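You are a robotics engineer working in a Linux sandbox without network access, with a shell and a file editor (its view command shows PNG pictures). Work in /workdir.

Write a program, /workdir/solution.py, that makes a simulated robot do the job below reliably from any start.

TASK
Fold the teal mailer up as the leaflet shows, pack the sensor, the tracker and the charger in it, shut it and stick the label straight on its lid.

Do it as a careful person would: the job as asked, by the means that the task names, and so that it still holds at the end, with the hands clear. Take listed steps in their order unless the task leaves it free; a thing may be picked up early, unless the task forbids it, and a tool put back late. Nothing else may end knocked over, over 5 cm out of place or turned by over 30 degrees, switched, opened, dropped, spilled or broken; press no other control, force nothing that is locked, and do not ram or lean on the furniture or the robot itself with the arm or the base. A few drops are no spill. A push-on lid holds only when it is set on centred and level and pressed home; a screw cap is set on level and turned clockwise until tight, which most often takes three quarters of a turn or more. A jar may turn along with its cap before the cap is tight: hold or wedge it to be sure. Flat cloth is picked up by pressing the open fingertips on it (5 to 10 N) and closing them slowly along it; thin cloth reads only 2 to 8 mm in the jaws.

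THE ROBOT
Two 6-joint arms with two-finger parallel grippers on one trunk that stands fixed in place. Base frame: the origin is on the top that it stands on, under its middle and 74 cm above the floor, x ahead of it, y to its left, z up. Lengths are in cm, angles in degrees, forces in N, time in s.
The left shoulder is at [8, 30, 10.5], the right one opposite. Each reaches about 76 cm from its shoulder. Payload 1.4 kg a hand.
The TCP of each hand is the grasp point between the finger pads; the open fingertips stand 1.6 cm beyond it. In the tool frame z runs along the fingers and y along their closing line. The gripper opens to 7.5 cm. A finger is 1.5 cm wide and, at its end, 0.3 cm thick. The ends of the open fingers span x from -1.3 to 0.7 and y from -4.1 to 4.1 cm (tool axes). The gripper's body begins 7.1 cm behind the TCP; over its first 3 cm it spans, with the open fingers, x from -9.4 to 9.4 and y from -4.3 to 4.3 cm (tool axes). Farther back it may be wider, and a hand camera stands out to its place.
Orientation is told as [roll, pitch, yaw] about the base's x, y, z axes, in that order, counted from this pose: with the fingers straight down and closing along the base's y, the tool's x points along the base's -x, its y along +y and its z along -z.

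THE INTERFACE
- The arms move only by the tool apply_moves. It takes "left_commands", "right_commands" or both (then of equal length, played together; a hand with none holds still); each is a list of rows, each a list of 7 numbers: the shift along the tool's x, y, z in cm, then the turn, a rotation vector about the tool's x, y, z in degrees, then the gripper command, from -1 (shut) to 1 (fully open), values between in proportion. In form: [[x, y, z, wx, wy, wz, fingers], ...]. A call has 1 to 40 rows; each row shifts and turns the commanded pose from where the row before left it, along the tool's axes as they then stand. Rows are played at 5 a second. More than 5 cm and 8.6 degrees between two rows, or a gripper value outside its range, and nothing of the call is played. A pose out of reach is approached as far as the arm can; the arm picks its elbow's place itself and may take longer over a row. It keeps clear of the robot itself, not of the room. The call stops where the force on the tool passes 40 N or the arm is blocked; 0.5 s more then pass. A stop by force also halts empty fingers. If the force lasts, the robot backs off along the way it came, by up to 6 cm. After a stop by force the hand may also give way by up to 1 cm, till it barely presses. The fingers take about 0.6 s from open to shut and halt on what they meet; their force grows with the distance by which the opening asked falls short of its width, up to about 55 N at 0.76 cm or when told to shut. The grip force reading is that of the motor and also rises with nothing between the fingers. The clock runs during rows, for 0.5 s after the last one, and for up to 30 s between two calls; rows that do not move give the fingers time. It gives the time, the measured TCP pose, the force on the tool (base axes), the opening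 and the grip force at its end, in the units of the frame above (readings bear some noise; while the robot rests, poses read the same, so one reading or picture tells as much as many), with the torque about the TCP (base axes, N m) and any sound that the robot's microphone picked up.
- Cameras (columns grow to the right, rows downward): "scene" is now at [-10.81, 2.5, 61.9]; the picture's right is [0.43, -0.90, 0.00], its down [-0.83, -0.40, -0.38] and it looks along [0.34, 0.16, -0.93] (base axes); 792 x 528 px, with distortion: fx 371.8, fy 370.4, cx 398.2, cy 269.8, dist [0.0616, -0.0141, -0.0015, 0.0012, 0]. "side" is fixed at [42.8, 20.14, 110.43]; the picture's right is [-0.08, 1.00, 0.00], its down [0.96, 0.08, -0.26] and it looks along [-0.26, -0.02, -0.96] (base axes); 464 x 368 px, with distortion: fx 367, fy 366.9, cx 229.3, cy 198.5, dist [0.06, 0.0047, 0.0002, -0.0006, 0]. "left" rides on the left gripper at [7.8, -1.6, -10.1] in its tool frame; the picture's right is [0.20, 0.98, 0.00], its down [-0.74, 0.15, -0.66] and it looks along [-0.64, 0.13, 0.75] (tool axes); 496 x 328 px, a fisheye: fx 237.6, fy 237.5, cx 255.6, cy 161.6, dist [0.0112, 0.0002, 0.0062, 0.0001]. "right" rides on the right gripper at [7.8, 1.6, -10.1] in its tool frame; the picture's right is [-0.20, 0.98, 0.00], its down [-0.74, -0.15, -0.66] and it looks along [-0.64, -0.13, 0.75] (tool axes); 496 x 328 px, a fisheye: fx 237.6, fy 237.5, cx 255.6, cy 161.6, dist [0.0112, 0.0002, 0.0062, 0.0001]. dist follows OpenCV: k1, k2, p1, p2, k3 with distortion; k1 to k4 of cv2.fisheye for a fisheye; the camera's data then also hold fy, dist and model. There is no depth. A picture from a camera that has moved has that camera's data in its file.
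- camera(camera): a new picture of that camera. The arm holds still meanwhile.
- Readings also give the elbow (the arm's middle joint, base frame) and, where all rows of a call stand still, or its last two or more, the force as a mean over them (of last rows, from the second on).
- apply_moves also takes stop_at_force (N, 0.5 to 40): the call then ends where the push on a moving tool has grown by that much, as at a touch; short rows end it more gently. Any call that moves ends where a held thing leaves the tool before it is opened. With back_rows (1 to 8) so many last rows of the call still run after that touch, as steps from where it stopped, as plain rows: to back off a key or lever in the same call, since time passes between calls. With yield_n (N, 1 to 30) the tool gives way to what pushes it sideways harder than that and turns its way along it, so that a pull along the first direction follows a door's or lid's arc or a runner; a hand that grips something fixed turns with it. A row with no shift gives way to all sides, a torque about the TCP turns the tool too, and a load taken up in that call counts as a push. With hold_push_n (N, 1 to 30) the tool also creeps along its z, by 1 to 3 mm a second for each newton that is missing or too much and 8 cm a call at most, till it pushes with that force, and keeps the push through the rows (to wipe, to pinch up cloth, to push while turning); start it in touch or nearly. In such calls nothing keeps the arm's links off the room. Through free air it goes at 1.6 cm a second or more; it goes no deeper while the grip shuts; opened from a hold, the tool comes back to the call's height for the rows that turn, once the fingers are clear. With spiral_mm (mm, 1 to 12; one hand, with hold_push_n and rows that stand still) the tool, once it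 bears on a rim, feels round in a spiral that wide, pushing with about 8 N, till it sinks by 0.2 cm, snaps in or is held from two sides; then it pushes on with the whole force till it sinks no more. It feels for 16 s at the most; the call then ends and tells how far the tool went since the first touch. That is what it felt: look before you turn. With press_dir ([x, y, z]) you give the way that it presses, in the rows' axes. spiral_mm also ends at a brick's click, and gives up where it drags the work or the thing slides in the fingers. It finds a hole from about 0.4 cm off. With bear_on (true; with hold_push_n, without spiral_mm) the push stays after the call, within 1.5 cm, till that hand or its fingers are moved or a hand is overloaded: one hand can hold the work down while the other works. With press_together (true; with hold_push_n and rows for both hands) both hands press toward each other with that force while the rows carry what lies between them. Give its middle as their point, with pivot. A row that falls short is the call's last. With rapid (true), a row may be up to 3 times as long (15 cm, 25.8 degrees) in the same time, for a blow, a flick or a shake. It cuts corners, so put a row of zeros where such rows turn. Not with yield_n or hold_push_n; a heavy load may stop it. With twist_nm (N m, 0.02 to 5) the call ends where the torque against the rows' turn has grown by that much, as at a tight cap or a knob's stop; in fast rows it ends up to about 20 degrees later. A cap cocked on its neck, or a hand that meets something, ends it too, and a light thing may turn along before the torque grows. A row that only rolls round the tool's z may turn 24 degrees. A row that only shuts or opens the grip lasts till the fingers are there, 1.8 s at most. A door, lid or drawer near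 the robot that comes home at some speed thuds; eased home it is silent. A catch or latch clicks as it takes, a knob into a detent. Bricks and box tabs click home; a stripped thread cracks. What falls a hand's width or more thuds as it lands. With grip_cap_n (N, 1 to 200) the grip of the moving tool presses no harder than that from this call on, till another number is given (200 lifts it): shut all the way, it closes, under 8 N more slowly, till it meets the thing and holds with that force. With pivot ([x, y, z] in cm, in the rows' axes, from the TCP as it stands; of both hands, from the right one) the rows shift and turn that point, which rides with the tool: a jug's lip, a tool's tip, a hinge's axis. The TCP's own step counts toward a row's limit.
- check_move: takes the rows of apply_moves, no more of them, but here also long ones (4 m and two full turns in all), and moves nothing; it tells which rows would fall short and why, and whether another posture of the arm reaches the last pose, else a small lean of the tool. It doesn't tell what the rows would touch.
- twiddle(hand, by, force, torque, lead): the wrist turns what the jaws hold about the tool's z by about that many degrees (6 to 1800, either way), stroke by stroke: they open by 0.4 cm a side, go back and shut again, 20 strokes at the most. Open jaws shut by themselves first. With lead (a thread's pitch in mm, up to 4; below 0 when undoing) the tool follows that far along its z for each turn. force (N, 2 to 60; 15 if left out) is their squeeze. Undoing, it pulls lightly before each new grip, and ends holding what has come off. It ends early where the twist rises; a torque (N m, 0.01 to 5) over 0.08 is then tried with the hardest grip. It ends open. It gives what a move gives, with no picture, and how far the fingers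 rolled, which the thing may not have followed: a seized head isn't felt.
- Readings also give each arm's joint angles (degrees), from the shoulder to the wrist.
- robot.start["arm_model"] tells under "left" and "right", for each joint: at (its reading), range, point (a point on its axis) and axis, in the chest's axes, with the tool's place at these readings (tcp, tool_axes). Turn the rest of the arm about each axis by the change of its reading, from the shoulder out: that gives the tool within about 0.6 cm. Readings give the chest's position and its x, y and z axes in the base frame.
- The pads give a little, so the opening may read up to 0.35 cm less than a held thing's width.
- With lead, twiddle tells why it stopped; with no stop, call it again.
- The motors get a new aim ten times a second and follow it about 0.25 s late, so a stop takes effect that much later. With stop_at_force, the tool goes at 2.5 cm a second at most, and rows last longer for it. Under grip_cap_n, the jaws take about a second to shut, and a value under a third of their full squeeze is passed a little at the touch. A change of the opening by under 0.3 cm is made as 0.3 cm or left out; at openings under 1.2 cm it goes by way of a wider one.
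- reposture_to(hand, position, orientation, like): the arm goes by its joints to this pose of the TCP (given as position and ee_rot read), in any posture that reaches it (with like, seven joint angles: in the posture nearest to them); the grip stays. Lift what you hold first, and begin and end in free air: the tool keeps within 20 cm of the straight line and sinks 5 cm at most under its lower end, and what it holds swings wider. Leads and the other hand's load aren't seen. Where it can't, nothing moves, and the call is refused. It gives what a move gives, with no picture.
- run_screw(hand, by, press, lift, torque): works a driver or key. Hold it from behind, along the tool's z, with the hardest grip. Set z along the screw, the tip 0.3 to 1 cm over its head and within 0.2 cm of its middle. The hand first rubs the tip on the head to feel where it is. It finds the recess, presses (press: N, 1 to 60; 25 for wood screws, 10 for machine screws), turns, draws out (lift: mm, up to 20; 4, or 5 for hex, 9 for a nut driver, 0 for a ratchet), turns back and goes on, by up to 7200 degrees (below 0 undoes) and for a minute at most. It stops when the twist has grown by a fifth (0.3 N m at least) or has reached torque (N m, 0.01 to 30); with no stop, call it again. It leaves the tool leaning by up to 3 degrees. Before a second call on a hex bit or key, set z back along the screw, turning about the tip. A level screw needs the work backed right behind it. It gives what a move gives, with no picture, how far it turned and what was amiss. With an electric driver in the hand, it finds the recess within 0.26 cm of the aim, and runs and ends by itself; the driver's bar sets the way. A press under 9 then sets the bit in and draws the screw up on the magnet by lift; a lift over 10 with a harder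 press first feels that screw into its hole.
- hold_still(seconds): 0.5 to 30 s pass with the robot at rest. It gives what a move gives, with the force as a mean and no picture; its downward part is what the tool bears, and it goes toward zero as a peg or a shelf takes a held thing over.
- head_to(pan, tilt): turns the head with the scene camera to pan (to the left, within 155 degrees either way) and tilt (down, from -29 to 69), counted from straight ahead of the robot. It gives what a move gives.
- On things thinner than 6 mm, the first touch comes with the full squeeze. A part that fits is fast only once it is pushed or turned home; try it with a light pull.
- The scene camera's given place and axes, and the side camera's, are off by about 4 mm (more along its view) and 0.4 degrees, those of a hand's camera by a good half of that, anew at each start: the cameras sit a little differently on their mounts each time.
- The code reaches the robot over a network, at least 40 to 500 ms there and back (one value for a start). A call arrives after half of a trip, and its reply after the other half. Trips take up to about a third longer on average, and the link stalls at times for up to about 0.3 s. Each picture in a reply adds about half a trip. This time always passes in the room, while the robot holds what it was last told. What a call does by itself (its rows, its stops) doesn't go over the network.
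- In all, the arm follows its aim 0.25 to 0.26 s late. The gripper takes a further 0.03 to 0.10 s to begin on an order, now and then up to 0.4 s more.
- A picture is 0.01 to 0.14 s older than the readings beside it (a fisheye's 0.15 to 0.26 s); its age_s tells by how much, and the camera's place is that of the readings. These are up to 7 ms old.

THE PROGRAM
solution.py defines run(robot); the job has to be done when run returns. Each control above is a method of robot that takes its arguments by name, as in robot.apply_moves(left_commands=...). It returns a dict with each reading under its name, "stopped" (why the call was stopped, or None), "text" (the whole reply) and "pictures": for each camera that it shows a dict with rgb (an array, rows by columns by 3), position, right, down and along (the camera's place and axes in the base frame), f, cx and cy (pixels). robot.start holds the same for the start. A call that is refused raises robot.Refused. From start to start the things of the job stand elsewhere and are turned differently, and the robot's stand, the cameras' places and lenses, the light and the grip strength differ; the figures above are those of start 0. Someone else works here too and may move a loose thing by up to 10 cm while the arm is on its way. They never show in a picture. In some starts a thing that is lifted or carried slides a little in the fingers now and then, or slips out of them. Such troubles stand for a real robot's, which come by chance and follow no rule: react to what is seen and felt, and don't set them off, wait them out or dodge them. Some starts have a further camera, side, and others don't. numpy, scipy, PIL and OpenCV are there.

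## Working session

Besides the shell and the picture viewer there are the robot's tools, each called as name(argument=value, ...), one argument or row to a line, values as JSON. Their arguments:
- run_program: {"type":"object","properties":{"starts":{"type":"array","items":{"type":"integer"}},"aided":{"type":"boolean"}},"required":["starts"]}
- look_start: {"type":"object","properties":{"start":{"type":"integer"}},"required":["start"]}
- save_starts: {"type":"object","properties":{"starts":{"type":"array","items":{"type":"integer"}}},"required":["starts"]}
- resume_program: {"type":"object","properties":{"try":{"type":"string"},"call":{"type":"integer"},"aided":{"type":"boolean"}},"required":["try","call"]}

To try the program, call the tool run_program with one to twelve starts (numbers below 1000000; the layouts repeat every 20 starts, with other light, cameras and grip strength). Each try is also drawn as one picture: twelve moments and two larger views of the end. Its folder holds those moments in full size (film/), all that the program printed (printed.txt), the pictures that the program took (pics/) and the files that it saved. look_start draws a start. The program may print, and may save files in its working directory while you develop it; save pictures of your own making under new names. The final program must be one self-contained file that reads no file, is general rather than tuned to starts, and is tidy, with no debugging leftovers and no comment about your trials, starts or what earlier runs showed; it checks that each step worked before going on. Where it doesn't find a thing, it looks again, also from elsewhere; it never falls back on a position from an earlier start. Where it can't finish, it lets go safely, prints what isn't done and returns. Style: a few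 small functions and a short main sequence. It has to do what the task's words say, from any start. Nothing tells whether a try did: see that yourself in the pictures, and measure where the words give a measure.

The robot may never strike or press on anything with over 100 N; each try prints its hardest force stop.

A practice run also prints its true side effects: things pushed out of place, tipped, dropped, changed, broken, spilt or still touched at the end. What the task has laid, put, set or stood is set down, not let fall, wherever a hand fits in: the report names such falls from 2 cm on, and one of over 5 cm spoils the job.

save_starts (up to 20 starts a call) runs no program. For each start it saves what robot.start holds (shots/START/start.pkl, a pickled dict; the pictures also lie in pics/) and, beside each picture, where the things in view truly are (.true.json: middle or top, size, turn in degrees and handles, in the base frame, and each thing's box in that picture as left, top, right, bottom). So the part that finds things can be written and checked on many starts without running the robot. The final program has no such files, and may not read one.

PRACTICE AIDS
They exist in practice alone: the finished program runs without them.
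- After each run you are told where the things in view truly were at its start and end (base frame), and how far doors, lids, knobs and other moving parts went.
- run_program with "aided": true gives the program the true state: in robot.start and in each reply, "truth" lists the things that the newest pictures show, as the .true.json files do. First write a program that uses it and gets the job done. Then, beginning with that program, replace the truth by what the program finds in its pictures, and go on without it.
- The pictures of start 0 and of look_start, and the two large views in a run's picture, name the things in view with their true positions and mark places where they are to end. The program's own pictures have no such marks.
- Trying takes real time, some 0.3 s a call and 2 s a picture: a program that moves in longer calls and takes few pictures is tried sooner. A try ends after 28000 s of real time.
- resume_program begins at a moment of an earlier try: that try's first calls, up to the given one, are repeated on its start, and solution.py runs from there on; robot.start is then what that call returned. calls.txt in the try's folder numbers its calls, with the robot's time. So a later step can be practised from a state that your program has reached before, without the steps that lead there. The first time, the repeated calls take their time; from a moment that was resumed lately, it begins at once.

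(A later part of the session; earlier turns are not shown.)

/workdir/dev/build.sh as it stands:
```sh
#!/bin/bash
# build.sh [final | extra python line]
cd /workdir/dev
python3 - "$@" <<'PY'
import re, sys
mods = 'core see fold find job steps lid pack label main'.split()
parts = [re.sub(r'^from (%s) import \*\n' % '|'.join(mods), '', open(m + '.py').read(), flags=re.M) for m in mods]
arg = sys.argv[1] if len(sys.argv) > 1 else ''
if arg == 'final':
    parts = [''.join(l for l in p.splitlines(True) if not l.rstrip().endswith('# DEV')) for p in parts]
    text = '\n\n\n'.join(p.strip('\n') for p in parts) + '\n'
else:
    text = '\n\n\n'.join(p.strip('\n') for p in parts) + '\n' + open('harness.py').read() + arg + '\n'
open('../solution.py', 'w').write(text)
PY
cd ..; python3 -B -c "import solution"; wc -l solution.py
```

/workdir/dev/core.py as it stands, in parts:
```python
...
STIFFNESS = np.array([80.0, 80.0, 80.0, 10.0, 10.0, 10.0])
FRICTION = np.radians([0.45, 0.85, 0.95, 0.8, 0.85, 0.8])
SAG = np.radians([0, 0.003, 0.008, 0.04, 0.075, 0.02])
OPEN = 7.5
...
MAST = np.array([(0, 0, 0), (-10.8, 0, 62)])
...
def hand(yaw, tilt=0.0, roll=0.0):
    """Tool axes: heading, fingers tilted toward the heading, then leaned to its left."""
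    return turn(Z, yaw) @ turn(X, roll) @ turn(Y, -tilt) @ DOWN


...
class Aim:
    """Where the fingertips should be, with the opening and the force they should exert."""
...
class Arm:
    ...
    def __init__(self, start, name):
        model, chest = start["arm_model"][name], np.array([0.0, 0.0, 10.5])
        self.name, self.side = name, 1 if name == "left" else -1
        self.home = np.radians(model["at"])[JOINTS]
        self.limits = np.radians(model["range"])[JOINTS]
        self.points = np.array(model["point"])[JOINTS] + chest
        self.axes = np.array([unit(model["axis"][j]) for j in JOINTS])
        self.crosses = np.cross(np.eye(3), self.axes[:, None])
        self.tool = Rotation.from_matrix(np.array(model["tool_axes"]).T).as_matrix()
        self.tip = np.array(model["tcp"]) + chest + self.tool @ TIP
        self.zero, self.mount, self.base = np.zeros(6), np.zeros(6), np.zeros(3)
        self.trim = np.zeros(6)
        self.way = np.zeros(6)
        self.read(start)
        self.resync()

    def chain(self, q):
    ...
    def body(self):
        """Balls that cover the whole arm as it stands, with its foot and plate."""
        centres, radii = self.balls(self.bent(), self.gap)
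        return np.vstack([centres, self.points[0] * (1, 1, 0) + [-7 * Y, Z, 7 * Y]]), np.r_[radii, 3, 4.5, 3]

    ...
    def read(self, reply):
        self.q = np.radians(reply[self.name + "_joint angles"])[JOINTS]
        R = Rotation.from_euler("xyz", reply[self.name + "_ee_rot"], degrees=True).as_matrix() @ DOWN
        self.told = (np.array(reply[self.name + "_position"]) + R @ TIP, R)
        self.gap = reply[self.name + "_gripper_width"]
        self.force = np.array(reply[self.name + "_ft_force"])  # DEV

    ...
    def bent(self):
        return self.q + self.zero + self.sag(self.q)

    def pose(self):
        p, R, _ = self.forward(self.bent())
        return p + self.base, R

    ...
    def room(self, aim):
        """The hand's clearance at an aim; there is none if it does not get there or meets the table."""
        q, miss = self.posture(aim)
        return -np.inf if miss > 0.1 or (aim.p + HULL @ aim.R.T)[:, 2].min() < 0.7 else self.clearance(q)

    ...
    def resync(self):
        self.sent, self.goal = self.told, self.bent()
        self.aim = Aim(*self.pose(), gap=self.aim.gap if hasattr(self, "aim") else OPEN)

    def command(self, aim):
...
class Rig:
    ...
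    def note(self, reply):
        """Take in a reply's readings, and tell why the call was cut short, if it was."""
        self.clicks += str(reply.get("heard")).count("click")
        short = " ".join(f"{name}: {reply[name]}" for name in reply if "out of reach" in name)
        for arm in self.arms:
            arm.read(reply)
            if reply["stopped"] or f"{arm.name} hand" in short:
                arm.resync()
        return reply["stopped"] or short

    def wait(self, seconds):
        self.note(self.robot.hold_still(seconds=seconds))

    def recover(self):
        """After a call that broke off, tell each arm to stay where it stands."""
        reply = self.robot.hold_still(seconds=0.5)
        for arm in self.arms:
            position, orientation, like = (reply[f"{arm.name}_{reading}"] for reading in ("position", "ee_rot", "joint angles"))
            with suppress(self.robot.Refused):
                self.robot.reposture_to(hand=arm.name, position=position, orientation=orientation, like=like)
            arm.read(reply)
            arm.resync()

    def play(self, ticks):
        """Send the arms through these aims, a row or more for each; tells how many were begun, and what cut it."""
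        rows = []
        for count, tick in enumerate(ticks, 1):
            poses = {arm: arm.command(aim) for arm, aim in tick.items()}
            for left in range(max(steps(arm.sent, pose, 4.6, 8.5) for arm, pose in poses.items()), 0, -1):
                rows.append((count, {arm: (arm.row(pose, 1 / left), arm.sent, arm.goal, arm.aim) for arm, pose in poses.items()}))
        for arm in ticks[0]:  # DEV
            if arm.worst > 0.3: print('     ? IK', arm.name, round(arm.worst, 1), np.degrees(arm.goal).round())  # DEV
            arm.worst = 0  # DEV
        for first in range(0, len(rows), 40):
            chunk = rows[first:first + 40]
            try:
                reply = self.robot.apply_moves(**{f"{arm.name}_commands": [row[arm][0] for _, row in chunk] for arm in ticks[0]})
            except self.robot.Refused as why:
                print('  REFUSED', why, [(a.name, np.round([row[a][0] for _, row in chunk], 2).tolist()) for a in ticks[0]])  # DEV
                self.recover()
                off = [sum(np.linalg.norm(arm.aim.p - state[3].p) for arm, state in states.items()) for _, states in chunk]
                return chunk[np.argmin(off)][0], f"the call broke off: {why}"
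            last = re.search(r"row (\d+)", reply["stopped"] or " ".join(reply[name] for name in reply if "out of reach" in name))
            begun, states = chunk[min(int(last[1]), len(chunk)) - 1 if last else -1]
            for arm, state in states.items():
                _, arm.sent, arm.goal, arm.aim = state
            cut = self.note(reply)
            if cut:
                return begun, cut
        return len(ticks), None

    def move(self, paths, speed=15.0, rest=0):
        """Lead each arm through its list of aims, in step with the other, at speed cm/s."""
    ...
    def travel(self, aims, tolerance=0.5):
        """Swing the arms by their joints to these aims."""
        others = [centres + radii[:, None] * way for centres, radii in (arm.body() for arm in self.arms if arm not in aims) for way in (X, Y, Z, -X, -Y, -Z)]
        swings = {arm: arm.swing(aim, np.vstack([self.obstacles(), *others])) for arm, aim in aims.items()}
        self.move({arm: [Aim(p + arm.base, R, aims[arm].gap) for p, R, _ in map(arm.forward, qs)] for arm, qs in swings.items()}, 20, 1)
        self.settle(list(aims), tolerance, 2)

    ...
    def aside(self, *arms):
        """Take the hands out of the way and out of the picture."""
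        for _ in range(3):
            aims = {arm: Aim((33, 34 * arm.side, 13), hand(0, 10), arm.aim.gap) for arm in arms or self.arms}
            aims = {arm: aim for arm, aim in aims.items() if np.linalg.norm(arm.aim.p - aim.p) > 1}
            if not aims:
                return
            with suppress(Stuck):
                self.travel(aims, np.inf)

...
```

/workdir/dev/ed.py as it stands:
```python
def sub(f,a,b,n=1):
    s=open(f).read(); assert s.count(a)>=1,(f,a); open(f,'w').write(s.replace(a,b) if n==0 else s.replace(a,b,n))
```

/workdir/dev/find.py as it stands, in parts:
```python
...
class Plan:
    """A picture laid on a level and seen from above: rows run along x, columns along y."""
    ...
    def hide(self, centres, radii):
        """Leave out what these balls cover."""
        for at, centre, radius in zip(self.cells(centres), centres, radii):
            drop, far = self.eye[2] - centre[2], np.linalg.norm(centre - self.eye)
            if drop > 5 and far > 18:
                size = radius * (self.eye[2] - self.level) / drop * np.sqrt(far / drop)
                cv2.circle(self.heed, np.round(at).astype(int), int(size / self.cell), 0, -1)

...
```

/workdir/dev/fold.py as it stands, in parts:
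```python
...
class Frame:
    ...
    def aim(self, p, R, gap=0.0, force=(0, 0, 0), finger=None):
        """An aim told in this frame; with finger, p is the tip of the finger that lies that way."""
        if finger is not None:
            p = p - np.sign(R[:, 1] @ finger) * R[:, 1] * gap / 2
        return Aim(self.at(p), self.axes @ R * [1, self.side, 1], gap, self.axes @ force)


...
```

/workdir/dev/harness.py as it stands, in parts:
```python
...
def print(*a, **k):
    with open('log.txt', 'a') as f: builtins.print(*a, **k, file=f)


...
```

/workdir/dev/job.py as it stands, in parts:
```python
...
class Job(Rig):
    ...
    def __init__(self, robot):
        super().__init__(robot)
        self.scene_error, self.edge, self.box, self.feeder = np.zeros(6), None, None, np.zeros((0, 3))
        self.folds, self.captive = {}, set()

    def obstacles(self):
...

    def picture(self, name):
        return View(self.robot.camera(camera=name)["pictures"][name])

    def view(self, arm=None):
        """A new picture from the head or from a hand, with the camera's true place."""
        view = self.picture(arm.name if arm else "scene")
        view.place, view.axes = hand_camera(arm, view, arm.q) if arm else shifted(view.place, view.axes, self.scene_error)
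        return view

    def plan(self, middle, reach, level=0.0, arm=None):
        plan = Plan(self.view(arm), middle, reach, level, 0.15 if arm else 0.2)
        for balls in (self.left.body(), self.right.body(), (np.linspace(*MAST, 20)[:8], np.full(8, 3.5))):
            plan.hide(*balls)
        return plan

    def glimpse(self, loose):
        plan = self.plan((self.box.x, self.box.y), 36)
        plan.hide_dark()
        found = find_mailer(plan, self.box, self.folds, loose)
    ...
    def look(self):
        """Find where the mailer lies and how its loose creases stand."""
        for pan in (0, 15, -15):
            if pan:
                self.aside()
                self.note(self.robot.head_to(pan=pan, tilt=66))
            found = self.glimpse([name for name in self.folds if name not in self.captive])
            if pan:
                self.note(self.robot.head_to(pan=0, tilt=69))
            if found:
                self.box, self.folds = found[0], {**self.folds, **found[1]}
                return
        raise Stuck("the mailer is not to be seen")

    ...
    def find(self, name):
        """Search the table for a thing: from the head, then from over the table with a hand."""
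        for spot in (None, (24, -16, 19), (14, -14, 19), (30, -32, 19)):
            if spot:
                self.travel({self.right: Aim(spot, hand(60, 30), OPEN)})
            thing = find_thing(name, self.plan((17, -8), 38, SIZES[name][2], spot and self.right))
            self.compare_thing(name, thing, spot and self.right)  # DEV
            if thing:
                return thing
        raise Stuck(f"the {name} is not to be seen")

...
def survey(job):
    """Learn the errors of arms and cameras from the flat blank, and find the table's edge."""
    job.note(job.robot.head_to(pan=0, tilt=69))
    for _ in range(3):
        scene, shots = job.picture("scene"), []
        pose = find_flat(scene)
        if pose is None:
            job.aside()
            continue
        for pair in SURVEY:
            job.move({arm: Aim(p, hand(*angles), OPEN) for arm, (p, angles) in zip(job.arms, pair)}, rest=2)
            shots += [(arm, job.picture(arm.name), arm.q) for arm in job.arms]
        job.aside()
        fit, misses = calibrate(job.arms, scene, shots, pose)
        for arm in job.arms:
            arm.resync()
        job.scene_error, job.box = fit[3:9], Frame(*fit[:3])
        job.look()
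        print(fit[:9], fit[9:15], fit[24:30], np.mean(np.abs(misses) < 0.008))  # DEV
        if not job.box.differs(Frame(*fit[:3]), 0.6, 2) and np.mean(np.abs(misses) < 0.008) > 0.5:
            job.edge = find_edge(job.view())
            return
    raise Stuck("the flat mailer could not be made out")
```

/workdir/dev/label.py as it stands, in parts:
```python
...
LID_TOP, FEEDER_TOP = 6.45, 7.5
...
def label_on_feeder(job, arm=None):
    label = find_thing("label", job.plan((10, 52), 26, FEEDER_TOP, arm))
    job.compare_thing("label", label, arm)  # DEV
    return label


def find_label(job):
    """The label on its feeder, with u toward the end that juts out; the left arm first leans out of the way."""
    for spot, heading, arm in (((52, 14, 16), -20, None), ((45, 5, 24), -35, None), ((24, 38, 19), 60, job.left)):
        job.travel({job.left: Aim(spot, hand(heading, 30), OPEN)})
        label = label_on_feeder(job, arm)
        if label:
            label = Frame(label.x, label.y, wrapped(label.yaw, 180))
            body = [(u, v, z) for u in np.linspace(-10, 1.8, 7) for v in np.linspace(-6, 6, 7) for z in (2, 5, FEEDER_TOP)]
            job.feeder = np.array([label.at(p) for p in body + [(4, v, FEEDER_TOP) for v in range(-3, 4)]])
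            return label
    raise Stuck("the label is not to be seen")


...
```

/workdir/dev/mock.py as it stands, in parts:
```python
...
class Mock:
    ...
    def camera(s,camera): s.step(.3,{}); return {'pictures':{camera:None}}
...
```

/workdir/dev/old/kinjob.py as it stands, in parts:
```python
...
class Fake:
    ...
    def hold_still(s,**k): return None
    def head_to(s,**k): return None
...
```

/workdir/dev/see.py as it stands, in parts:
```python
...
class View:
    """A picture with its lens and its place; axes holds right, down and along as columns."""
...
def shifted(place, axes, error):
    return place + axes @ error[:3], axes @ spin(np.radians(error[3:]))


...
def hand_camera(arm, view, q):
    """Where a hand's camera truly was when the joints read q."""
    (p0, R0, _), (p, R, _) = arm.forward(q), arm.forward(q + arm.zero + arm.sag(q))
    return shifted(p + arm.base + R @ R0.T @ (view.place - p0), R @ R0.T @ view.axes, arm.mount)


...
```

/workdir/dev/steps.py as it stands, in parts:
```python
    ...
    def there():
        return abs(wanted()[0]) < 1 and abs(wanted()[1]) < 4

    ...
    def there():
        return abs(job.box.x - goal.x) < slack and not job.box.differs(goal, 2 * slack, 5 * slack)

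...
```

```bash
cd /workdir/dev; cat ed.py; cat > /tmp/e1.py <<'EOF'
from ed import sub
sub('core.py', "FRICTION = np.radians([0.45, 0.85, 0.95, 0.8, 0.85, 0.8])", "FRICTION = np.radians([0.35, 0.85, 0.95, 0.8, 0.9, 0.8])")
sub('core.py', '''        self.trim = np.zeros(6)
        self.way = np.zeros(6)
        self.read(start)
        self.resync()
''', '''        self.trim, self.way = np.zeros(6), np.zeros(6)
        self.read(start)
        self.sent, self.goal, self.aim = self.told, self.bent(), Aim(*self.pose(), OPEN)
''')
sub('core.py', '''        self.sent, self.goal = self.told, self.bent()
        self.aim = Aim(*self.pose(), gap=self.aim.gap if hasattr(self, "aim") else OPEN)
''', '''        """Go on from where the arm stands, after the robot has set its command there."""
        self.sent, self.goal, self.aim = self.told, self.bent(), Aim(*self.pose(), self.aim.gap)
''')
sub('core.py', '''            if reply["stopped"] or f"{arm.name} hand" in short:
                arm.resync()
        return reply["stopped"] or short

    def wait(self, seconds):
        self.note(self.robot.hold_still(seconds=seconds))

    def recover(self):
        """After a call that broke off, tell each arm to stay where it stands."""
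        reply = self.robot.hold_still(seconds=0.5)
        for arm in self.arms:
            position, orientation, like = (reply[f"{arm.name}_{reading}"] for reading in ("position", "ee_rot", "joint angles"))
            with suppress(self.robot.Refused):
                self.robot.reposture_to(hand=arm.name, position=position, orientation=orientation, like=like)
            arm.read(reply)
            arm.resync()
''', '''            if reply["stopped"]:
                arm.resync()
            elif f"{arm.name} hand" in short:
                self.anchor(arm, reply)
        return reply["stopped"] or short

    def wait(self, seconds):
        self.note(self.robot.hold_still(seconds=seconds))

    def anchor(self, arm, reply):
        """Tell an arm whose command is not known to stay where this reply shows it."""
        position, orientation, like = (reply[f"{arm.name}_{reading}"] for reading in ("position", "ee_rot", "joint angles"))
        with suppress(self.robot.Refused):
            self.robot.reposture_to(hand=arm.name, position=position, orientation=orientation, like=like)
        arm.read(reply)
        arm.resync()
''')
sub('core.py', '''                self.recover()
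''', '''                reply = self.robot.hold_still(seconds=0.5)
                for arm in self.arms:
                    self.anchor(arm, reply)
''')
sub('core.py', '''        self.move({arm: [Aim(p + arm.base, R, aims[arm].gap)''', '''        for arm in aims:
            arm.trim = np.zeros(6)
        self.move({arm: [Aim(p + arm.base, R, aims[arm].gap)''')
sub('job.py', '''        for arm in job.arms:
            arm.resync()
''', '''        for arm in job.arms:
            arm.goal, arm.aim = arm.bent(), Aim(*arm.pose(), OPEN)
''')
sub('job.py', '''        self.folds, self.captive = {}, set()
''', '''        self.folds, self.captive, self.pan = {}, set(), None
''')
sub('job.py', '''    def picture(self, name):
        return View(self.robot.camera(camera=name)["pictures"][name])

    def view(self, arm=None):
        """A new picture from the head or from a hand, with the camera's true place."""
        view = self.picture(arm.name if arm else "scene")
        view.place, view.axes = hand_camera(arm, view, arm.q) if arm else shifted(view.place, view.axes, self.scene_error)
        return view

    def plan(self, middle, reach, level=0.0, arm=None):
        plan = Plan(self.view(arm), middle, reach, level, 0.15 if arm else 0.2)
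        for balls in (self.left.body(), self.right.body(), (np.linspace(*MAST, 20)[:8], np.full(8, 3.5))):
            plan.hide(*balls)
        return plan

    def glimpse(self, loose):
        plan = self.plan((self.box.x, self.box.y), 36)
''', '''    def picture(self, arm=None, pan=0):
        """A new picture from a hand, or from the head turned that far to the left."""
        if not arm and pan != self.pan:
            self.pan = pan
            self.note(self.robot.head_to(pan=pan, tilt=69 - abs(pan) / 5))
        name = arm.name if arm else "scene"
        return View(self.robot.camera(camera=name)["pictures"][name])

    def view(self, arm=None, pan=0):
        """A new picture with the camera's true place."""
        view = self.picture(arm, pan)
        view.place, view.axes = hand_camera(arm, view, arm.q) if arm else shifted(view.place, view.axes, self.scene_error)
        return view

    def plan(self, middle, reach, level=0.0, arm=None, pan=0):
        plan = Plan(self.view(arm, pan), middle, reach, level, 0.15 if arm else 0.2)
        for balls in (self.left.body(), self.right.body(), (np.linspace(*MAST, 20)[:8], np.full(8, 3.5))):
            plan.hide(*balls)
        return plan

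    def peer(self, arm, spot):
        """Bring a hand's camera to look at a spot."""
        axes = [hand(heading, tilt) for heading in range(-180, 180, 20) for tilt in (-10, 10)]
        self.travel({arm: max((Aim(spot + R @ (13.3, -2.7 * arm.side, -13), R, OPEN) for R in axes), key=arm.room)})

    def glimpse(self, loose, pan=0):
        plan = self.plan((self.box.x, self.box.y), 36, pan=pan)
''')
sub('job.py', '''                self.aside()
                self.note(self.robot.head_to(pan=pan, tilt=66))
            found = self.glimpse([name for name in self.folds if name not in self.captive])
            if pan:
                self.note(self.robot.head_to(pan=0, tilt=69))
''', '''                self.aside()
            found = self.glimpse([name for name in self.folds if name not in self.captive], pan)
''')
sub('job.py', '''        for spot in (None, (24, -16, 19), (14, -14, 19), (30, -32, 19)):
            if spot:
                self.travel({self.right: Aim(spot, hand(60, 30), OPEN)})
''', '''        for spot in (None, (26, -14, 3), (12, -14, 3), (28, -30, 3)):
            if spot:
                self.peer(self.right, spot)
''')
sub('job.py', '''    job.note(job.robot.head_to(pan=0, tilt=69))
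    for _ in range(3):
        scene, shots = job.picture("scene"), []
''', '''    for _ in range(3):
        scene, shots = job.picture(), []
''')
sub('job.py', "job.picture(arm.name), arm.q", "job.picture(arm), arm.q")
sub('label.py', "job.plan((10, 52), 26, FEEDER_TOP, arm))", "job.plan((10, 52), 26, FEEDER_TOP, arm, pan=35))")
sub('label.py', '''    for spot, heading, arm in (((52, 14, 16), -20, None), ((45, 5, 24), -35, None), ((24, 38, 19), 60, job.left)):
        job.travel({job.left: Aim(spot, hand(heading, 30), OPEN)})
        label = label_on_feeder(job, arm)
''', '''    for spot, arm in (((52, 14, 16), None), ((45, 5, 24), None), ((15, 52, 8), job.left), ((5, 54, 8), job.left)):
        if arm:
            job.peer(arm, spot)
        else:
            job.travel({job.left: Aim(spot, hand(spot[1] - 36, 30), OPEN)})
        label = label_on_feeder(job, arm)
''')
EOF
python3 /tmp/e1.py; grep -n "picture(\|recover\|head_to" *.py | grep -v '^\(t[0-9]\|u[0-9]\|v[0-9]\|f[0-9]\|g[0-9]\|exp\|dbg\|lib0\)'; cat kinjob.py; cat off.py
```

```text
def sub(f,a,b,n=1):
    s=open(f).read(); assert s.count(a)>=1,(f,a); open(f,'w').write(s.replace(a,b) if n==0 else s.replace(a,b,n))
core.py:272:    def recover(self):
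core.py:298:                self.recover()
job.py:20:    def picture(self, name):
job.py:25:        view = self.picture(arm.name if arm else "scene")
job.py:47:                self.note(self.robot.head_to(pan=pan, tilt=66))
job.py:50:                self.note(self.robot.head_to(pan=0, tilt=69))
job.py:101:    job.note(job.robot.head_to(pan=0, tilt=69))
job.py:103:        scene, shots = job.picture("scene"), []
job.py:110:            shots += [(arm, job.picture(arm.name), arm.q) for arm in job.arms]
lv.py:7:    out.append(np.hstack([cv2.resize(job.picture('').rgb[...,::-1],(480,320)),cv2.resize(im,(640,320))]))
mock.py:136:    def head_to(s,**k): return s.reply(None)
"""Kinematics-only stand-in: reports reach, joint margins and clearances of a step."""
from off import *
import core, job as jb, steps, lid, pack, label, main, builtins
from find import SIZES
class Fake:
    start=ST; n=0
class KJ(jb.Job):
    carrying=False
    def travel(s,*a,**k):
        s.mode='T'; s.ob=cKDTree(s.obstacles()); super().travel(*a,**k); s.mode=''
    mode=''
    def __init__(s,box,folds=None,things=None):
        super().__init__(Fake()); s.edge=34; s.box=box; s.folds=dict(folds or {}); s.things=things or {}; s.reset(); s.aside(); s.reset(); s.look()
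    def reset(s): s.w={}; s.t=0
    def wait(s,t): s.t+=int(5*t)
    def look(s): pass
    def glimpse(s,loose): return s.box,{}
    def find(s,name): return s.things[name]
    def plan(s,*a,**k):
        class P:
            def hide_dark(s): pass
        return P()
    def allows(s,*a): return True
    def compare_thing(s,*a): pass
    def compare_held(s,*a): pass
    def mark(s,k,v):
        if v<s.w.get(k,(1e9,))[0]: s.w[k]=(v,s.t)
    def play(s,ticks,**o):
        for tick in ticks:
            s.t+=1
            for arm,aim in tick.items():
                arm.worst=0; arm.command(aim); arm.q=arm.goal-arm.zero-arm.sag(arm.goal); arm.gap=aim.gap or (4 if s.carrying else .2); n=arm.name[0]
                d=np.degrees(arm.goal); lim=np.degrees(arm.limits); m=np.minimum(d-lim[:,0],lim[:,1]-d)
                s.mark(n+'miss',-arm.worst); s.mark(n+'clr',arm.clearance(arm.goal))
                for j in range(6): s.mark(f'{n}J{j+1}',m[j])
                c,r=arm.balls(arm.goal,aim.gap); B=list(range(14))
                if s.mode: s.mark(n+'Tob',(s.ob.query(c[:-8])[0]-r[:-8]).min())
                s.mark(n+'z',(c[B,2]-r[B]).min())
                if s.t%3==0: s.mark(n+'ob',(np.linalg.norm(c[B,None]-s.obstacles(),axis=2)-r[B,None]).min())
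            (c,r),(c2,r2)=s.left.balls(s.left.goal),s.right.balls(s.right.goal); B=list(range(14))
            s.mark('arms',(np.linalg.norm(c[B,None]-c2[B],axis=2)-r[B,None]-r2[B]).min())
        s.clicks=2
        return len(ticks),None
    def report(s,tag=''):
        lim={'miss':-.15,'clr':1.0,'z':0.3,'ob':0.0,'Tob':2.0,'rms':4}
        print(tag,s.t,*[f'{k}={v:.1f}@{t}' for k,(v,t) in s.w.items() if v<lim.get(k[1:],2.5)]); s.reset()
CUR=[None]
for m in (steps,lid,pack,label,jb): m.truth=m.show=m.local=lambda *a,**k:None
for m in (steps,label,lid,pack): m.close_on_card=lambda j,a,p:j.move({a:p},8,rest=3); m.print=lambda *a,**k:None
pack.choose_grip,pack.find_label=label.choose_grip,label.find_label
pack.find_thing=lambda name,plan:None
label.find_thing=lambda name,plan:CUR[0].box.__class__(*CUR[0].box.at((0,1.8,0))[:2],CUR[0].box.yaw)
label.find_held_label=lambda plan,tip,axes:(1.4,0,0)
label.label_on_feeder=lambda job,arm=None:job.things["label"]
_park=pack.park
def park(job,name):
    job.drawn=False; _park(job,name)
    if not job.drawn: job.things[name]=pack.parking(job,name)
_drag=pack.drag
def drag(job,arm,press,shift):
    _drag(job,arm,press,shift); job.drawn=True; print('   draw',press.p,shift)
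    for n,t in job.things.items():
        if np.hypot(t.x-press.p[0],t.y-press.p[1])<1: job.things[n]=Frame(t.x+.6*shift[0],t.y+.6*shift[1],t.yaw)
pack.drag=drag
pack.park=park
BOXED={'front':90,'back':90,'lid':-40,**{(n,s):90 for n in HALF_PANELS for s in (1,-1)},'tuck':75}
def layout(s):
    T=things(s); m=T['teal mailer']
    j=KJ(Frame(*m['centre'][:2],wrapped(m['yaw']-90)),{},{n:Frame(*T[n]['centre'][:2],T[n]['yaw']-90*(n=='label')) for n in SIZES}); CUR[0]=j
    return j
if __name__=='__main__':
    for s in map(int,sys.argv[1:]):
        j=layout(s); print('## layout',s)
        for step,_ in main.STEPS[1:]:
            j.carrying=step.__name__ in ('clear_table','pack')
            try: step(j); j.report('  '+step.__name__)
            except Stuck as e: print('  STUCK',step.__name__,e); break
import pickle,sys,json,glob
sys.path.insert(0,'/workdir/dev')
from core import *
from fold import *
np.set_printoptions(precision=2,suppress=True,linewidth=200)
ST=pickle.load(open('/workdir/shots/11/start.pkl','rb'))
L,R=Arm(ST,'left'),Arm(ST,'right')
def ik(arm,aim):
    q,e=arm.posture(aim); return np.degrees(q).round().astype(int),round(e,2)
def things(s):
    T={}
    for f in glob.glob(f'/workdir/shots/{s}/pics/*.true.json'):
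        d=json.load(open(f))
        for t in (d if isinstance(d,list) else d.get('things',d.get('truth',[]))): T[t['name']]=t
    return TTraceback (most recent call last):
  File "/tmp/e1.py", line 1, in <module>
    from ed import sub
ModuleNotFoundError: No module named 'ed'
```

```bash
cd /workdir/dev; PYTHONPATH=. python3 /tmp/e1.py; grep -n "recover\|head_to" core.py job.py label.py pack.py; cat > u9.py <<'EOF'
from off import *
for arm,spots in ((R,((26,-14,3),(12,-14,3),(28,-30,3))),(L,((15,52,8),(5,54,8)))):
    for spot in spots:
        axes=[(h,t,hand(h,t)) for h in range(-180,180,20) for t in (-10,10)]
        c=[(arm.room(Aim(spot+Rm@(13.3,-2.7*arm.side,-13),Rm,OPEN)),h,t,(spot+Rm@(13.3,-2.7*arm.side,-13)).round()) for h,t,Rm in axes]
        c.sort(key=lambda x:-x[0]); print(arm.name,spot,c[:2],sum(x[0]>1 for x in c))
EOF
python3 u9.py; cat lv.py
```

```text
job.py:24:            self.note(self.robot.head_to(pan=pan, tilt=69 - abs(pan) / 5))
right (26, -14, 3) [(np.float64(5.629350863906604), 20, 10, array([ 11., -17.,  13.])), (np.float64(5.522322258682509), 0, 10, array([ 11., -11.,  13.]))] 4
right (12, -14, 3) [(-inf, -180, -10, array([ 23., -17.,  18.])), (-inf, -180, 10, array([ 27., -17.,  13.]))] 0
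right (28, -30, 3) [(np.float64(10.625641254195216), -60, 10, array([ 23., -15.,  13.])), (-inf, -180, -10, array([ 39., -33.,  18.]))] 1
left (15, 52, 8) [(-inf, -180, -10, array([26., 55., 23.])), (-inf, -180, 10, array([30., 55., 18.]))] 0
left (5, 54, 8) [(-inf, -180, -10, array([16., 57., 23.])), (-inf, -180, 10, array([20., 57., 18.]))] 0
from replay import *
run,ck=sys.argv[1:3]; sh=Shots(run); out=[]
for n in map(int,sys.argv[3:]):
    job=sh.job(ck,n); e=[e for e in sh.log if e[0]==n][0]; arm=job.left if e[1]=='left' else None
    plan=job.plan((10,52),26,S.FEEDER_TOP,arm); t=S.find_thing('label',plan); print(n,t and (t.x,t.y,t.yaw),plan.dbg[:4])
    im=np.hstack([plan.rgb[...,::-1],np.dstack([plan.heed*60,plan.dbg[4]*255,plan.dbg[5]*255])]).clip(0,255).astype(np.uint8)
    out.append(np.hstack([cv2.resize(job.picture('').rgb[...,::-1],(480,320)),cv2.resize(im,(640,320))]))
cv2.imwrite('/tmp/v.png',np.vstack(out))
```

```bash
cd /workdir/dev; cat > u9.py <<'EOF'
from off import *
import time
for arm,spots in ((R,((26,-14,3),(12,-14,3),(28,-30,3))),(L,((15,52,8),(5,54,8),(10,52,7.5)))):
    for spot in spots:
        t0=time.time()
        axes=[(h,t,r,hand(h,t,r)) for h in range(-180,180,30) for t in (-30,-10,10) for r in (-35,0,35)]
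        c=[(round(float(arm.room(Aim(spot+Rm@(11,-2.3*arm.side,-10),Rm,OPEN))),1),h,t,r,(spot+Rm@(11,-2.3*arm.side,-10)).round(),round(float(np.degrees(np.arccos(-(Rm@(-.64,.13*arm.side,.75))[2]))))) for h,t,r,Rm in axes]
        c=[x for x in c if x[0]>2]; c.sort(key=lambda x:x[-1]); print(arm.name,spot,c[:2],len(c),round(time.time()-t0,1))
EOF
python3 u9.py
```

```text
right (26, -14, 3) [(12.9, -90, -30, 0, array([28., -9., 17.]), 14), (13.9, -60, -30, 0, array([26., -9., 17.]), 14)] 16 0.3
right (12, -14, 3) [(6.3, -60, -30, 0, array([12., -9., 17.]), 14), (2.2, 0, 10, 0, array([ -1., -12.,  11.]), 51)] 3 0.5
right (28, -30, 3) [(10.5, -120, -30, 0, array([ 32., -27.,  17.]), 14), (7.2, 120, -30, 0, array([ 28., -35.,  17.]), 14)] 10 0.3
left (15, 52, 8) [(10.1, -60, -30, 0, array([11., 55., 22.]), 14), (6.8, -180, -30, -35, array([20., 46., 21.]), 30)] 5 0.5
left (5, 54, 8) [(6.7, -150, -30, -35, array([12., 51., 21.]), 30), (8.4, -180, -10, -35, array([14., 49., 19.]), 40)] 4 0.5
left (10, 52, 7.5) [(11.4, -150, -30, 0, array([13., 56., 22.]), 14), (6.5, -180, -30, -35, array([15., 46., 20.]), 30)] 5 0.5
```

```bash
cd /workdir/dev; cat > /tmp/e2.py <<'EOF'
from ed import sub
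sub('job.py', '''        """Bring a hand's camera to look at a spot."""
        axes = [hand(heading, tilt) for heading in range(-180, 180, 20) for tilt in (-10, 10)]
        self.travel({arm: max((Aim(spot + R @ (13.3, -2.7 * arm.side, -13), R, OPEN) for R in axes), key=arm.room)})
''', '''        """Bring a hand's camera to look straight down at a spot."""
        aims = [Aim(spot + R @ (11, -2.3 * arm.side, -10), R, OPEN) for heading in range(-180, 180, 15) for R in [hand(heading, -30)]]
        self.travel({arm: max(aims, key=arm.room)})
''')
sub('job.py', "(None, (26, -14, 3), (12, -14, 3), (28, -30, 3))", "(None, (26, -8, 3), (12, -14, 3), (28, -30, 3))")
sub('label.py', "((52, 14, 16), None), ((45, 5, 24), None), ((15, 52, 8), job.left), ((5, 54, 8), job.left))", "((52, 14, 16), None), ((45, 5, 24), None), ((10, 52, 7.5), job.left))")
EOF
PYTHONPATH=. python3 /tmp/e2.py; python3 kinjob.py 16 2>&1 | tail -12; ./build.sh
```

```text
## layout 16
   draw [ 7.  -9.6  1.8] [14.83 -2.23  0.  ]
  clear_table 357
  raise_walls 454 rz=-0.2@84 arms=1.1@104 lz=-2.5@313 lob=-1.3@351
  fold_ears 732 rob=-0.3@624 lob=-0.3@294
  roll_sides 248 rz=-2.5@157 lz=-2.5@33 arms=0.3@61 rob=-0.0@63 lob=-0.1@150
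  fold_flaps 636 lmiss=-1.7@464 lJ4=1.5@463 arms=1.2@202 lob=-1.1@447 rmiss=-1.7@213 rJ4=1.5@212 rob=-0.6@279
  pack 364 rob=-0.5@249
  shut 155 rclr=0.9@50 lob=-1.4@66
  stick_label 338 lclr=0.3@68 lTob=1.0@46 arms=3.3@157 lob=-0.2@135
1751 solution.py
```

run_program(
  starts=[11,9,16,19,3,1,5,17,18,22,24,27],
  aided=true,
)

```text
start 11: the program ran to its end; ended at 1161 s after 521 calls; force stops 0; side effects: none; picture: runs/049_start11/film.png
truly, at the start (base frame, cm): teal mailer middle [25.8, 9.1, 0.2], turned 92.0 degrees; sensor middle [24.7, -21.1, 0.9], turned 88.0 degrees; teal mailer inside top [25.4, 9.1, 0.3], turned 92.0 degrees; tracker middle [13.4, -19.8, 0.9], turned 118.0 degrees; charger middle [1.3, -14.4, 0.9], turned 87.0 degrees; label middle [13.2, 53.2, 7.5], turned 119.0 degrees; teal mailer right front ear middle [34.1, 21.3, 0.2], turned to -0.0 degrees (shut 90.0, open 0.0); teal mailer right inner wall middle [25.3, 29.0, 0.2], turned to 0.0 degrees (shut 90.0, open 0.0); teal mailer right wall top middle [25.4, 25.6, 0.2], turned to 0.0 degrees (shut 90.0, open 0.0); teal mailer right outer wall middle [25.5, 22.1, 0.2], turned to -0.0 degrees (shut 90.0, open 0.0); teal mailer front wall middle [34.6, 9.3, 0.2], turned to -0.0 degrees (shut 90.0, open 0.0); teal mailer left inner wall middle [26.4, -10.8, 0.2], turned to 0.0 degrees (shut 90.0, open 0.0); teal mailer right back ear middle [16.8, 20.8, 0.2], turned to 0.0 degrees (shut 90.0, open 0.0); teal mailer left wall top middle [26.3, -7.4, 0.2], turned to 0.0 degrees (shut 90.0, open 0.0); teal mailer left front ear middle [34.8, -2.6, 0.2], turned to -0.0 degrees (shut 90.0, open 0.0); teal mailer left outer wall middle [26.2, -3.9, 0.2],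 turned to -0.0 degrees (shut 90.0, open 0.0)
truly, at the end (base frame, cm): teal mailer middle [25.7, -5.6, 0.2], turned 42.0 degrees; sensor middle [28.9, -2.1, 1.2], turned 132.0 degrees; teal mailer inside top [25.4, -5.3, 0.3], turned 42.0 degrees; charger middle [20.4, -8.9, 1.2], turned 132.0 degrees; label middle [27.3, -4.1, 6.4], turned -139.0 degrees; teal mailer left front ear middle [20.6, -14.3, 3.2], turned to 89.5 degrees (shut 90.0, open 0.0); teal mailer front wall middle [29.4, -9.9, 3.3], turned to 89.4 degrees (shut 90.0, open 0.0); teal mailer tuck flap middle [29.2, -9.7, 3.2], turned to 88.2 degrees (shut 90.0, open 0.0); teal mailer left wall top middle [18.5, -11.9, 6.4], turned to 93.6 degrees (shut 90.0, open 0.0); teal mailer left outer wall middle [18.3, -12.2, 3.3], turned to 89.6 degrees (shut 90.0, open 0.0); teal mailer left lid wing middle [19.0, -11.3, 3.9], turned to 89.1 degrees (shut 90.0, open 0.0); teal mailer left inner wall middle [18.8, -11.7, 3.3], turned to 85.7 degrees (shut 90.0, open 0.0); teal mailer lid middle [25.6, -5.6, 6.2], turned to 91.4 degrees (shut 90.0, open 0.0); label feeder middle [9.7, 51.2, 3.8], turned 119.0 degrees; teal mailer right back ear middle [30.7, 3.0, 3.1], turned to 89.5 degrees (shut 90.0, open 0.0); teal mailer right wall top middle [32.8, 0.7, 6.5], turned to 83.0 degrees (shut 90.0, open 0.0)
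truly, parts that move: teal mailer right front ear turns from 90 (shut) to 0 (open) degrees: -0 at the start, -75.8 to 157.5 on the way, 89.5 at the end; teal mailer right inner wall turns from 90 (shut) to 0 (open) degrees: 0 at the start, 0 to 111.6 on the way, 96.3 at the end; teal mailer right wall top turns from 90 (shut) to 0 (open) degrees: 0 at the start, -0.4 to 98.6 on the way, 83 at the end; teal mailer right outer wall turns from 90 (shut) to 0 (open) degrees: -0 at the start, -6.3 to 90.5 on the way, 89.6 at the end; teal mailer front wall turns from 90 (shut) to 0 (open) degrees: -0 at the start, -2 to 160.3 on the way, 89.4 at the end; teal mailer left inner wall turns from 90 (shut) to 0 (open) degrees: 0 at the start, 0 to 95.2 on the way, 85.7 at the end; teal mailer right back ear turns from 90 (shut) to 0 (open) degrees: 0 at the start, -77.2 to 156.7 on the way, 89.5 at the end; teal mailer left wall top turns from 90 (shut) to 0 (open) degrees: 0 at the start, -0.9 to 99 on the way, 93.6 at the end

start 9: the program ran to its end; ended at 1235 s after 511 calls; force stops 0; side effects: none; picture: runs/049_start9/film.png
truly, at the start (base frame, cm): teal mailer middle [20.6, 16.5, 0.2], turned 113.0 degrees; sensor middle [27.3, -13.9, 0.9], turned 128.0 degrees; teal mailer inside top [20.3, 16.4, 0.3], turned 113.0 degrees; tracker middle [17.7, -15.9, 0.9], turned 77.0 degrees; charger middle [3.1, -14.0, 0.9], turned 117.0 degrees; label middle [16.9, 51.1, 7.5], turned 88.0 degrees; teal mailer front wall middle [28.7, 19.9, 0.2], turned to 0.0 degrees (shut 90.0, open 0.0); teal mailer right front ear middle [24.0, 30.9, 0.2], turned to -0.0 degrees (shut 90.0, open 0.0); teal mailer left front ear middle [33.2, 8.8, 0.2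], turned to -0.0 degrees (shut 90.0, open 0.0); teal mailer right outer wall middle [15.6, 28.5, 0.2], turned to -0.0 degrees (shut 90.0, open 0.0); teal mailer left outer wall middle [25.6, 4.5, 0.2], turned to -0.0 degrees (shut 90.0, open 0.0); teal mailer left inner wall middle [28.3, -1.8, 0.2], turned to 0.0 degrees (shut 90.0, open 0.0); teal mailer left wall top middle [27.0, 1.3, 0.2], turned to 0.0 degrees (shut 90.0, open 0.0); teal mailer back wall middle [12.5, 13.1, 0.2], turned to -0.0 degrees (shut 90.0, open 0.0); teal mailer right back ear middle [8.0, 24.3, 0.2], turned to 0.0 degrees (shut 90.0, open 0.0); label feeder middle [12.8, 51.3, 3.8], turned 88.0 degrees
truly, at the end (base frame, cm): teal mailer middle [25.4, -5.5, 0.2], turned 37.0 degrees; sensor middle [28.8, -2.3, 1.2], turned 127.0 degrees; teal mailer inside top [25.2, -5.2, 0.3], turned 37.0 degrees; charger middle [19.9, -8.4, 1.2], turned 125.0 degrees; label middle [26.5, -4.5, 6.4], turned -144.0 degrees; teal mailer left front ear middle [19.7, -13.8, 3.2], turned to 89.5 degrees (shut 90.0, open 0.0); teal mailer front wall middle [28.8, -10.1, 3.3], turned to 89.4 degrees (shut 90.0, open 0.0); teal mailer tuck flap middle [28.6, -9.8, 3.2], turned to 88.2 degrees (shut 90.0, open 0.0); teal mailer left wall top middle [17.8, -11.3, 6.5], turned to 87.2 degrees (shut 90.0, open 0.0); label feeder middle [12.8, 51.3, 3.8], turned 88.0 degrees; teal mailer left lid wing middle [18.4, -10.7, 3.9], turned to 89.1 degrees (shut 90.0, open 0.0); teal mailer left outer wall middle [17.5, -11.5, 3.3], turned to 89.6 degrees (shut 90.0, open 0.0); teal mailer left inner wall middle [18.1, -11.1, 3.4], turned to 92.2 degrees (shut 90.0, open 0.0); teal mailer lid middle [25.4, -5.5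, 6.2], turned to 91.4 degrees (shut 90.0, open 0.0); teal mailer left back ear middle [16.0, -8.8, 3.1], turned to 89.5 degrees (shut 90.0, open 0.0); teal mailer right back ear middle [31.1, 2.7, 3.1], turned to 89.5 degrees (shut 90.0, open 0.0)
truly, parts that move: teal mailer front wall turns from 90 (shut) to 0 (open) degrees: 0 at the start, 0 to 158.8 on the way, 89.4 at the end; teal mailer right front ear turns from 90 (shut) to 0 (open) degrees: -0 at the start, -71.2 to 156.1 on the way, 89.5 at the end; teal mailer left front ear turns from 90 (shut) to 0 (open) degrees: -0 at the start, -71.2 to 155.8 on the way, 89.5 at the end; teal mailer right outer wall turns from 90 (shut) to 0 (open) degrees: -0 at the start, -1.4 to 90.6 on the way, 89.6 at the end; teal mailer left outer wall turns from 90 (shut) to 0 (open) degrees: -0 at the start, -0 to 90.5 on the way, 89.6 at the end; teal mailer left inner wall turns from 90 (shut) to 0 (open) degrees: 0 at the start, 0 to 109.3 on the way, 92.2 at the end; teal mailer left wall top turns from 90 (shut) to 0 (open) degrees: 0 at the start, -0.8 to 98.9 on the way, 87.2 at the end; teal mailer back wall turns from 90 (shut) to 0 (open) degrees: -0 at the start, -0.2 to 160.2 on the way, 91 at the end

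start 16: the program ran to its end; ended at 1225 s after 490 calls; force stops 0; side effects: none; picture: runs/049_start16/film.png
truly, at the start (base frame, cm): teal mailer middle [24.6, 16.6, 0.2], turned 85.0 degrees; sensor middle [26.8, -14.4, 0.9], turned 126.0 degrees; teal mailer inside top [24.2, 16.7, 0.3], turned 85.0 degrees; tracker middle [16.7, -15.7, 0.9], turned 87.0 degrees; charger middle [7.0, -9.6, 0.9], turned 128.0 degrees; label middle [-0.7, 49.0, 7.5], turned 57.0 degrees; teal mailer right front ear middle [34.4, 27.8, 0.2], turned to -0.0 degrees (shut 90.0, open 0.0); teal mailer right outer wall middle [25.8, 29.6, 0.2], turned to -0.0 degrees (shut 90.0, open 0.0); teal mailer right wall top middle [26.2, 33.0, 0.2], turned to 0.0 degrees (shut 90.0, open 0.0); teal mailer front wall middle [33.3, 15.8, 0.2], turned to -0.0 degrees (shut 90.0, open 0.0); teal mailer right inner wall middle [26.5, 36.5, 0.2], turned to 0.0 degrees (shut 90.0, open 0.0); teal mailer right back ear middle [17.1, 29.4, 0.2], turned to 0.0 degrees (shut 90.0, open 0.0); teal mailer left front ear middle [32.1, 3.9, 0.2], turned to -0.0 degrees (shut 90.0, open 0.0); teal mailer back wall middle [15.8, 17.5, 0.2], turned to -0.0 degrees (shut 90.0, open 0.0); teal mailer left outer wall middle [23.4, 3.7, 0.2], turned to -0.0 degrees (shut 90.0, open 0.0); teal mailer left inner wall middle [22.7, -3.2, 0.2], turned to 0.0 degrees (shut 90.0, open 0.0)
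truly, at the end (base frame, cm): teal mailer middle [26.3, -6.0, 0.2], turned 6.0 degrees; sensor middle [31.4, -4.5, 1.2], turned -86.0 degrees; teal mailer inside top [26.3, -5.6, 0.3], turned 6.0 degrees; charger middle [20.6, -5.2, 1.2], turned 95.0 degrees; label middle [27.5, -5.8, 6.4], turned -176.0 degrees; teal mailer front wall middle [26.9, -11.6, 3.3], turned to 89.4 degrees (shut 90.0, open 0.0); teal mailer tuck flap middle [26.8, -11.3, 3.2], turned to 88.2 degrees (shut 90.0, open 0.0); teal mailer right front ear middle [36.1, -8.2, 3.2], turned to 89.5 degrees (shut 90.0, open 0.0); teal mailer lid middle [26.3, -5.9, 6.2], turned to 91.4 degrees (shut 90.0, open 0.0); teal mailer right wall top middle [35.8, -5.1, 6.5], turned to 84.4 degrees (shut 90.0, open 0.0); teal mailer left front ear middle [17.2, -10.1, 3.2], turned to 89.5 degrees (shut 90.0, open 0.0); teal mailer right lid wing middle [35.0, -5.0, 3.9], turned to 90.5 degrees (shut 90.0, open 0.0); teal mailer right inner wall middle [35.4, -5.1, 3.4], turned to 95.0 degrees (shut 90.0, open 0.0); teal mailer right outer wall middle [36.1, -5.0, 3.3], turned to 89.6 degrees (shut 90.0, open 0.0); teal mailer left wall top middle [16.8, -6.9, 6.5], turned to 90.3 degrees (shut 90.0, open 0.0); teal mailer left lid wing middle [17.6, -6.7, 3.9], turned to 89.1 degrees (shut 90.0, open 0.0)
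truly, parts that move: teal mailer right front ear turns from 90 (shut) to 0 (open) degrees: -0 at the start, -77.5 to 156.6 on the way, 89.5 at the end; teal mailer right outer wall turns from 90 (shut) to 0 (open) degrees: -0 at the start, -1.4 to 90.5 on the way, 89.6 at the end; teal mailer right wall top turns from 90 (shut) to 0 (open) degrees: 0 at the start, -0.5 to 98.7 on the way, 84.4 at the end; teal mailer front wall turns from 90 (shut) to 0 (open) degrees: -0 at the start, -0.1 to 160.8 on the way, 89.4 at the end; teal mailer right inner wall turns from 90 (shut) to 0 (open) degrees: 0 at the start, 0 to 97.8 on the way, 95 at the end; teal mailer right back ear turns from 90 (shut) to 0 (open) degrees: 0 at the start, -76.4 to 157.9 on the way, 89.5 at the end; teal mailer left front ear turns from 90 (shut) to 0 (open) degrees: -0 at the start, -77.5 to 156.5 on the way, 89.5 at the end; teal mailer back wall turns from 90 (shut) to 0 (open) degrees: -0 at the start, -0.1 to 160.5 on the way, 91 at the end

start 19: the program ran to its end; ended at 1399 s after 539 calls; force stops 3, the hardest at 40 N; side effects: none; picture: runs/049_start19/film.png
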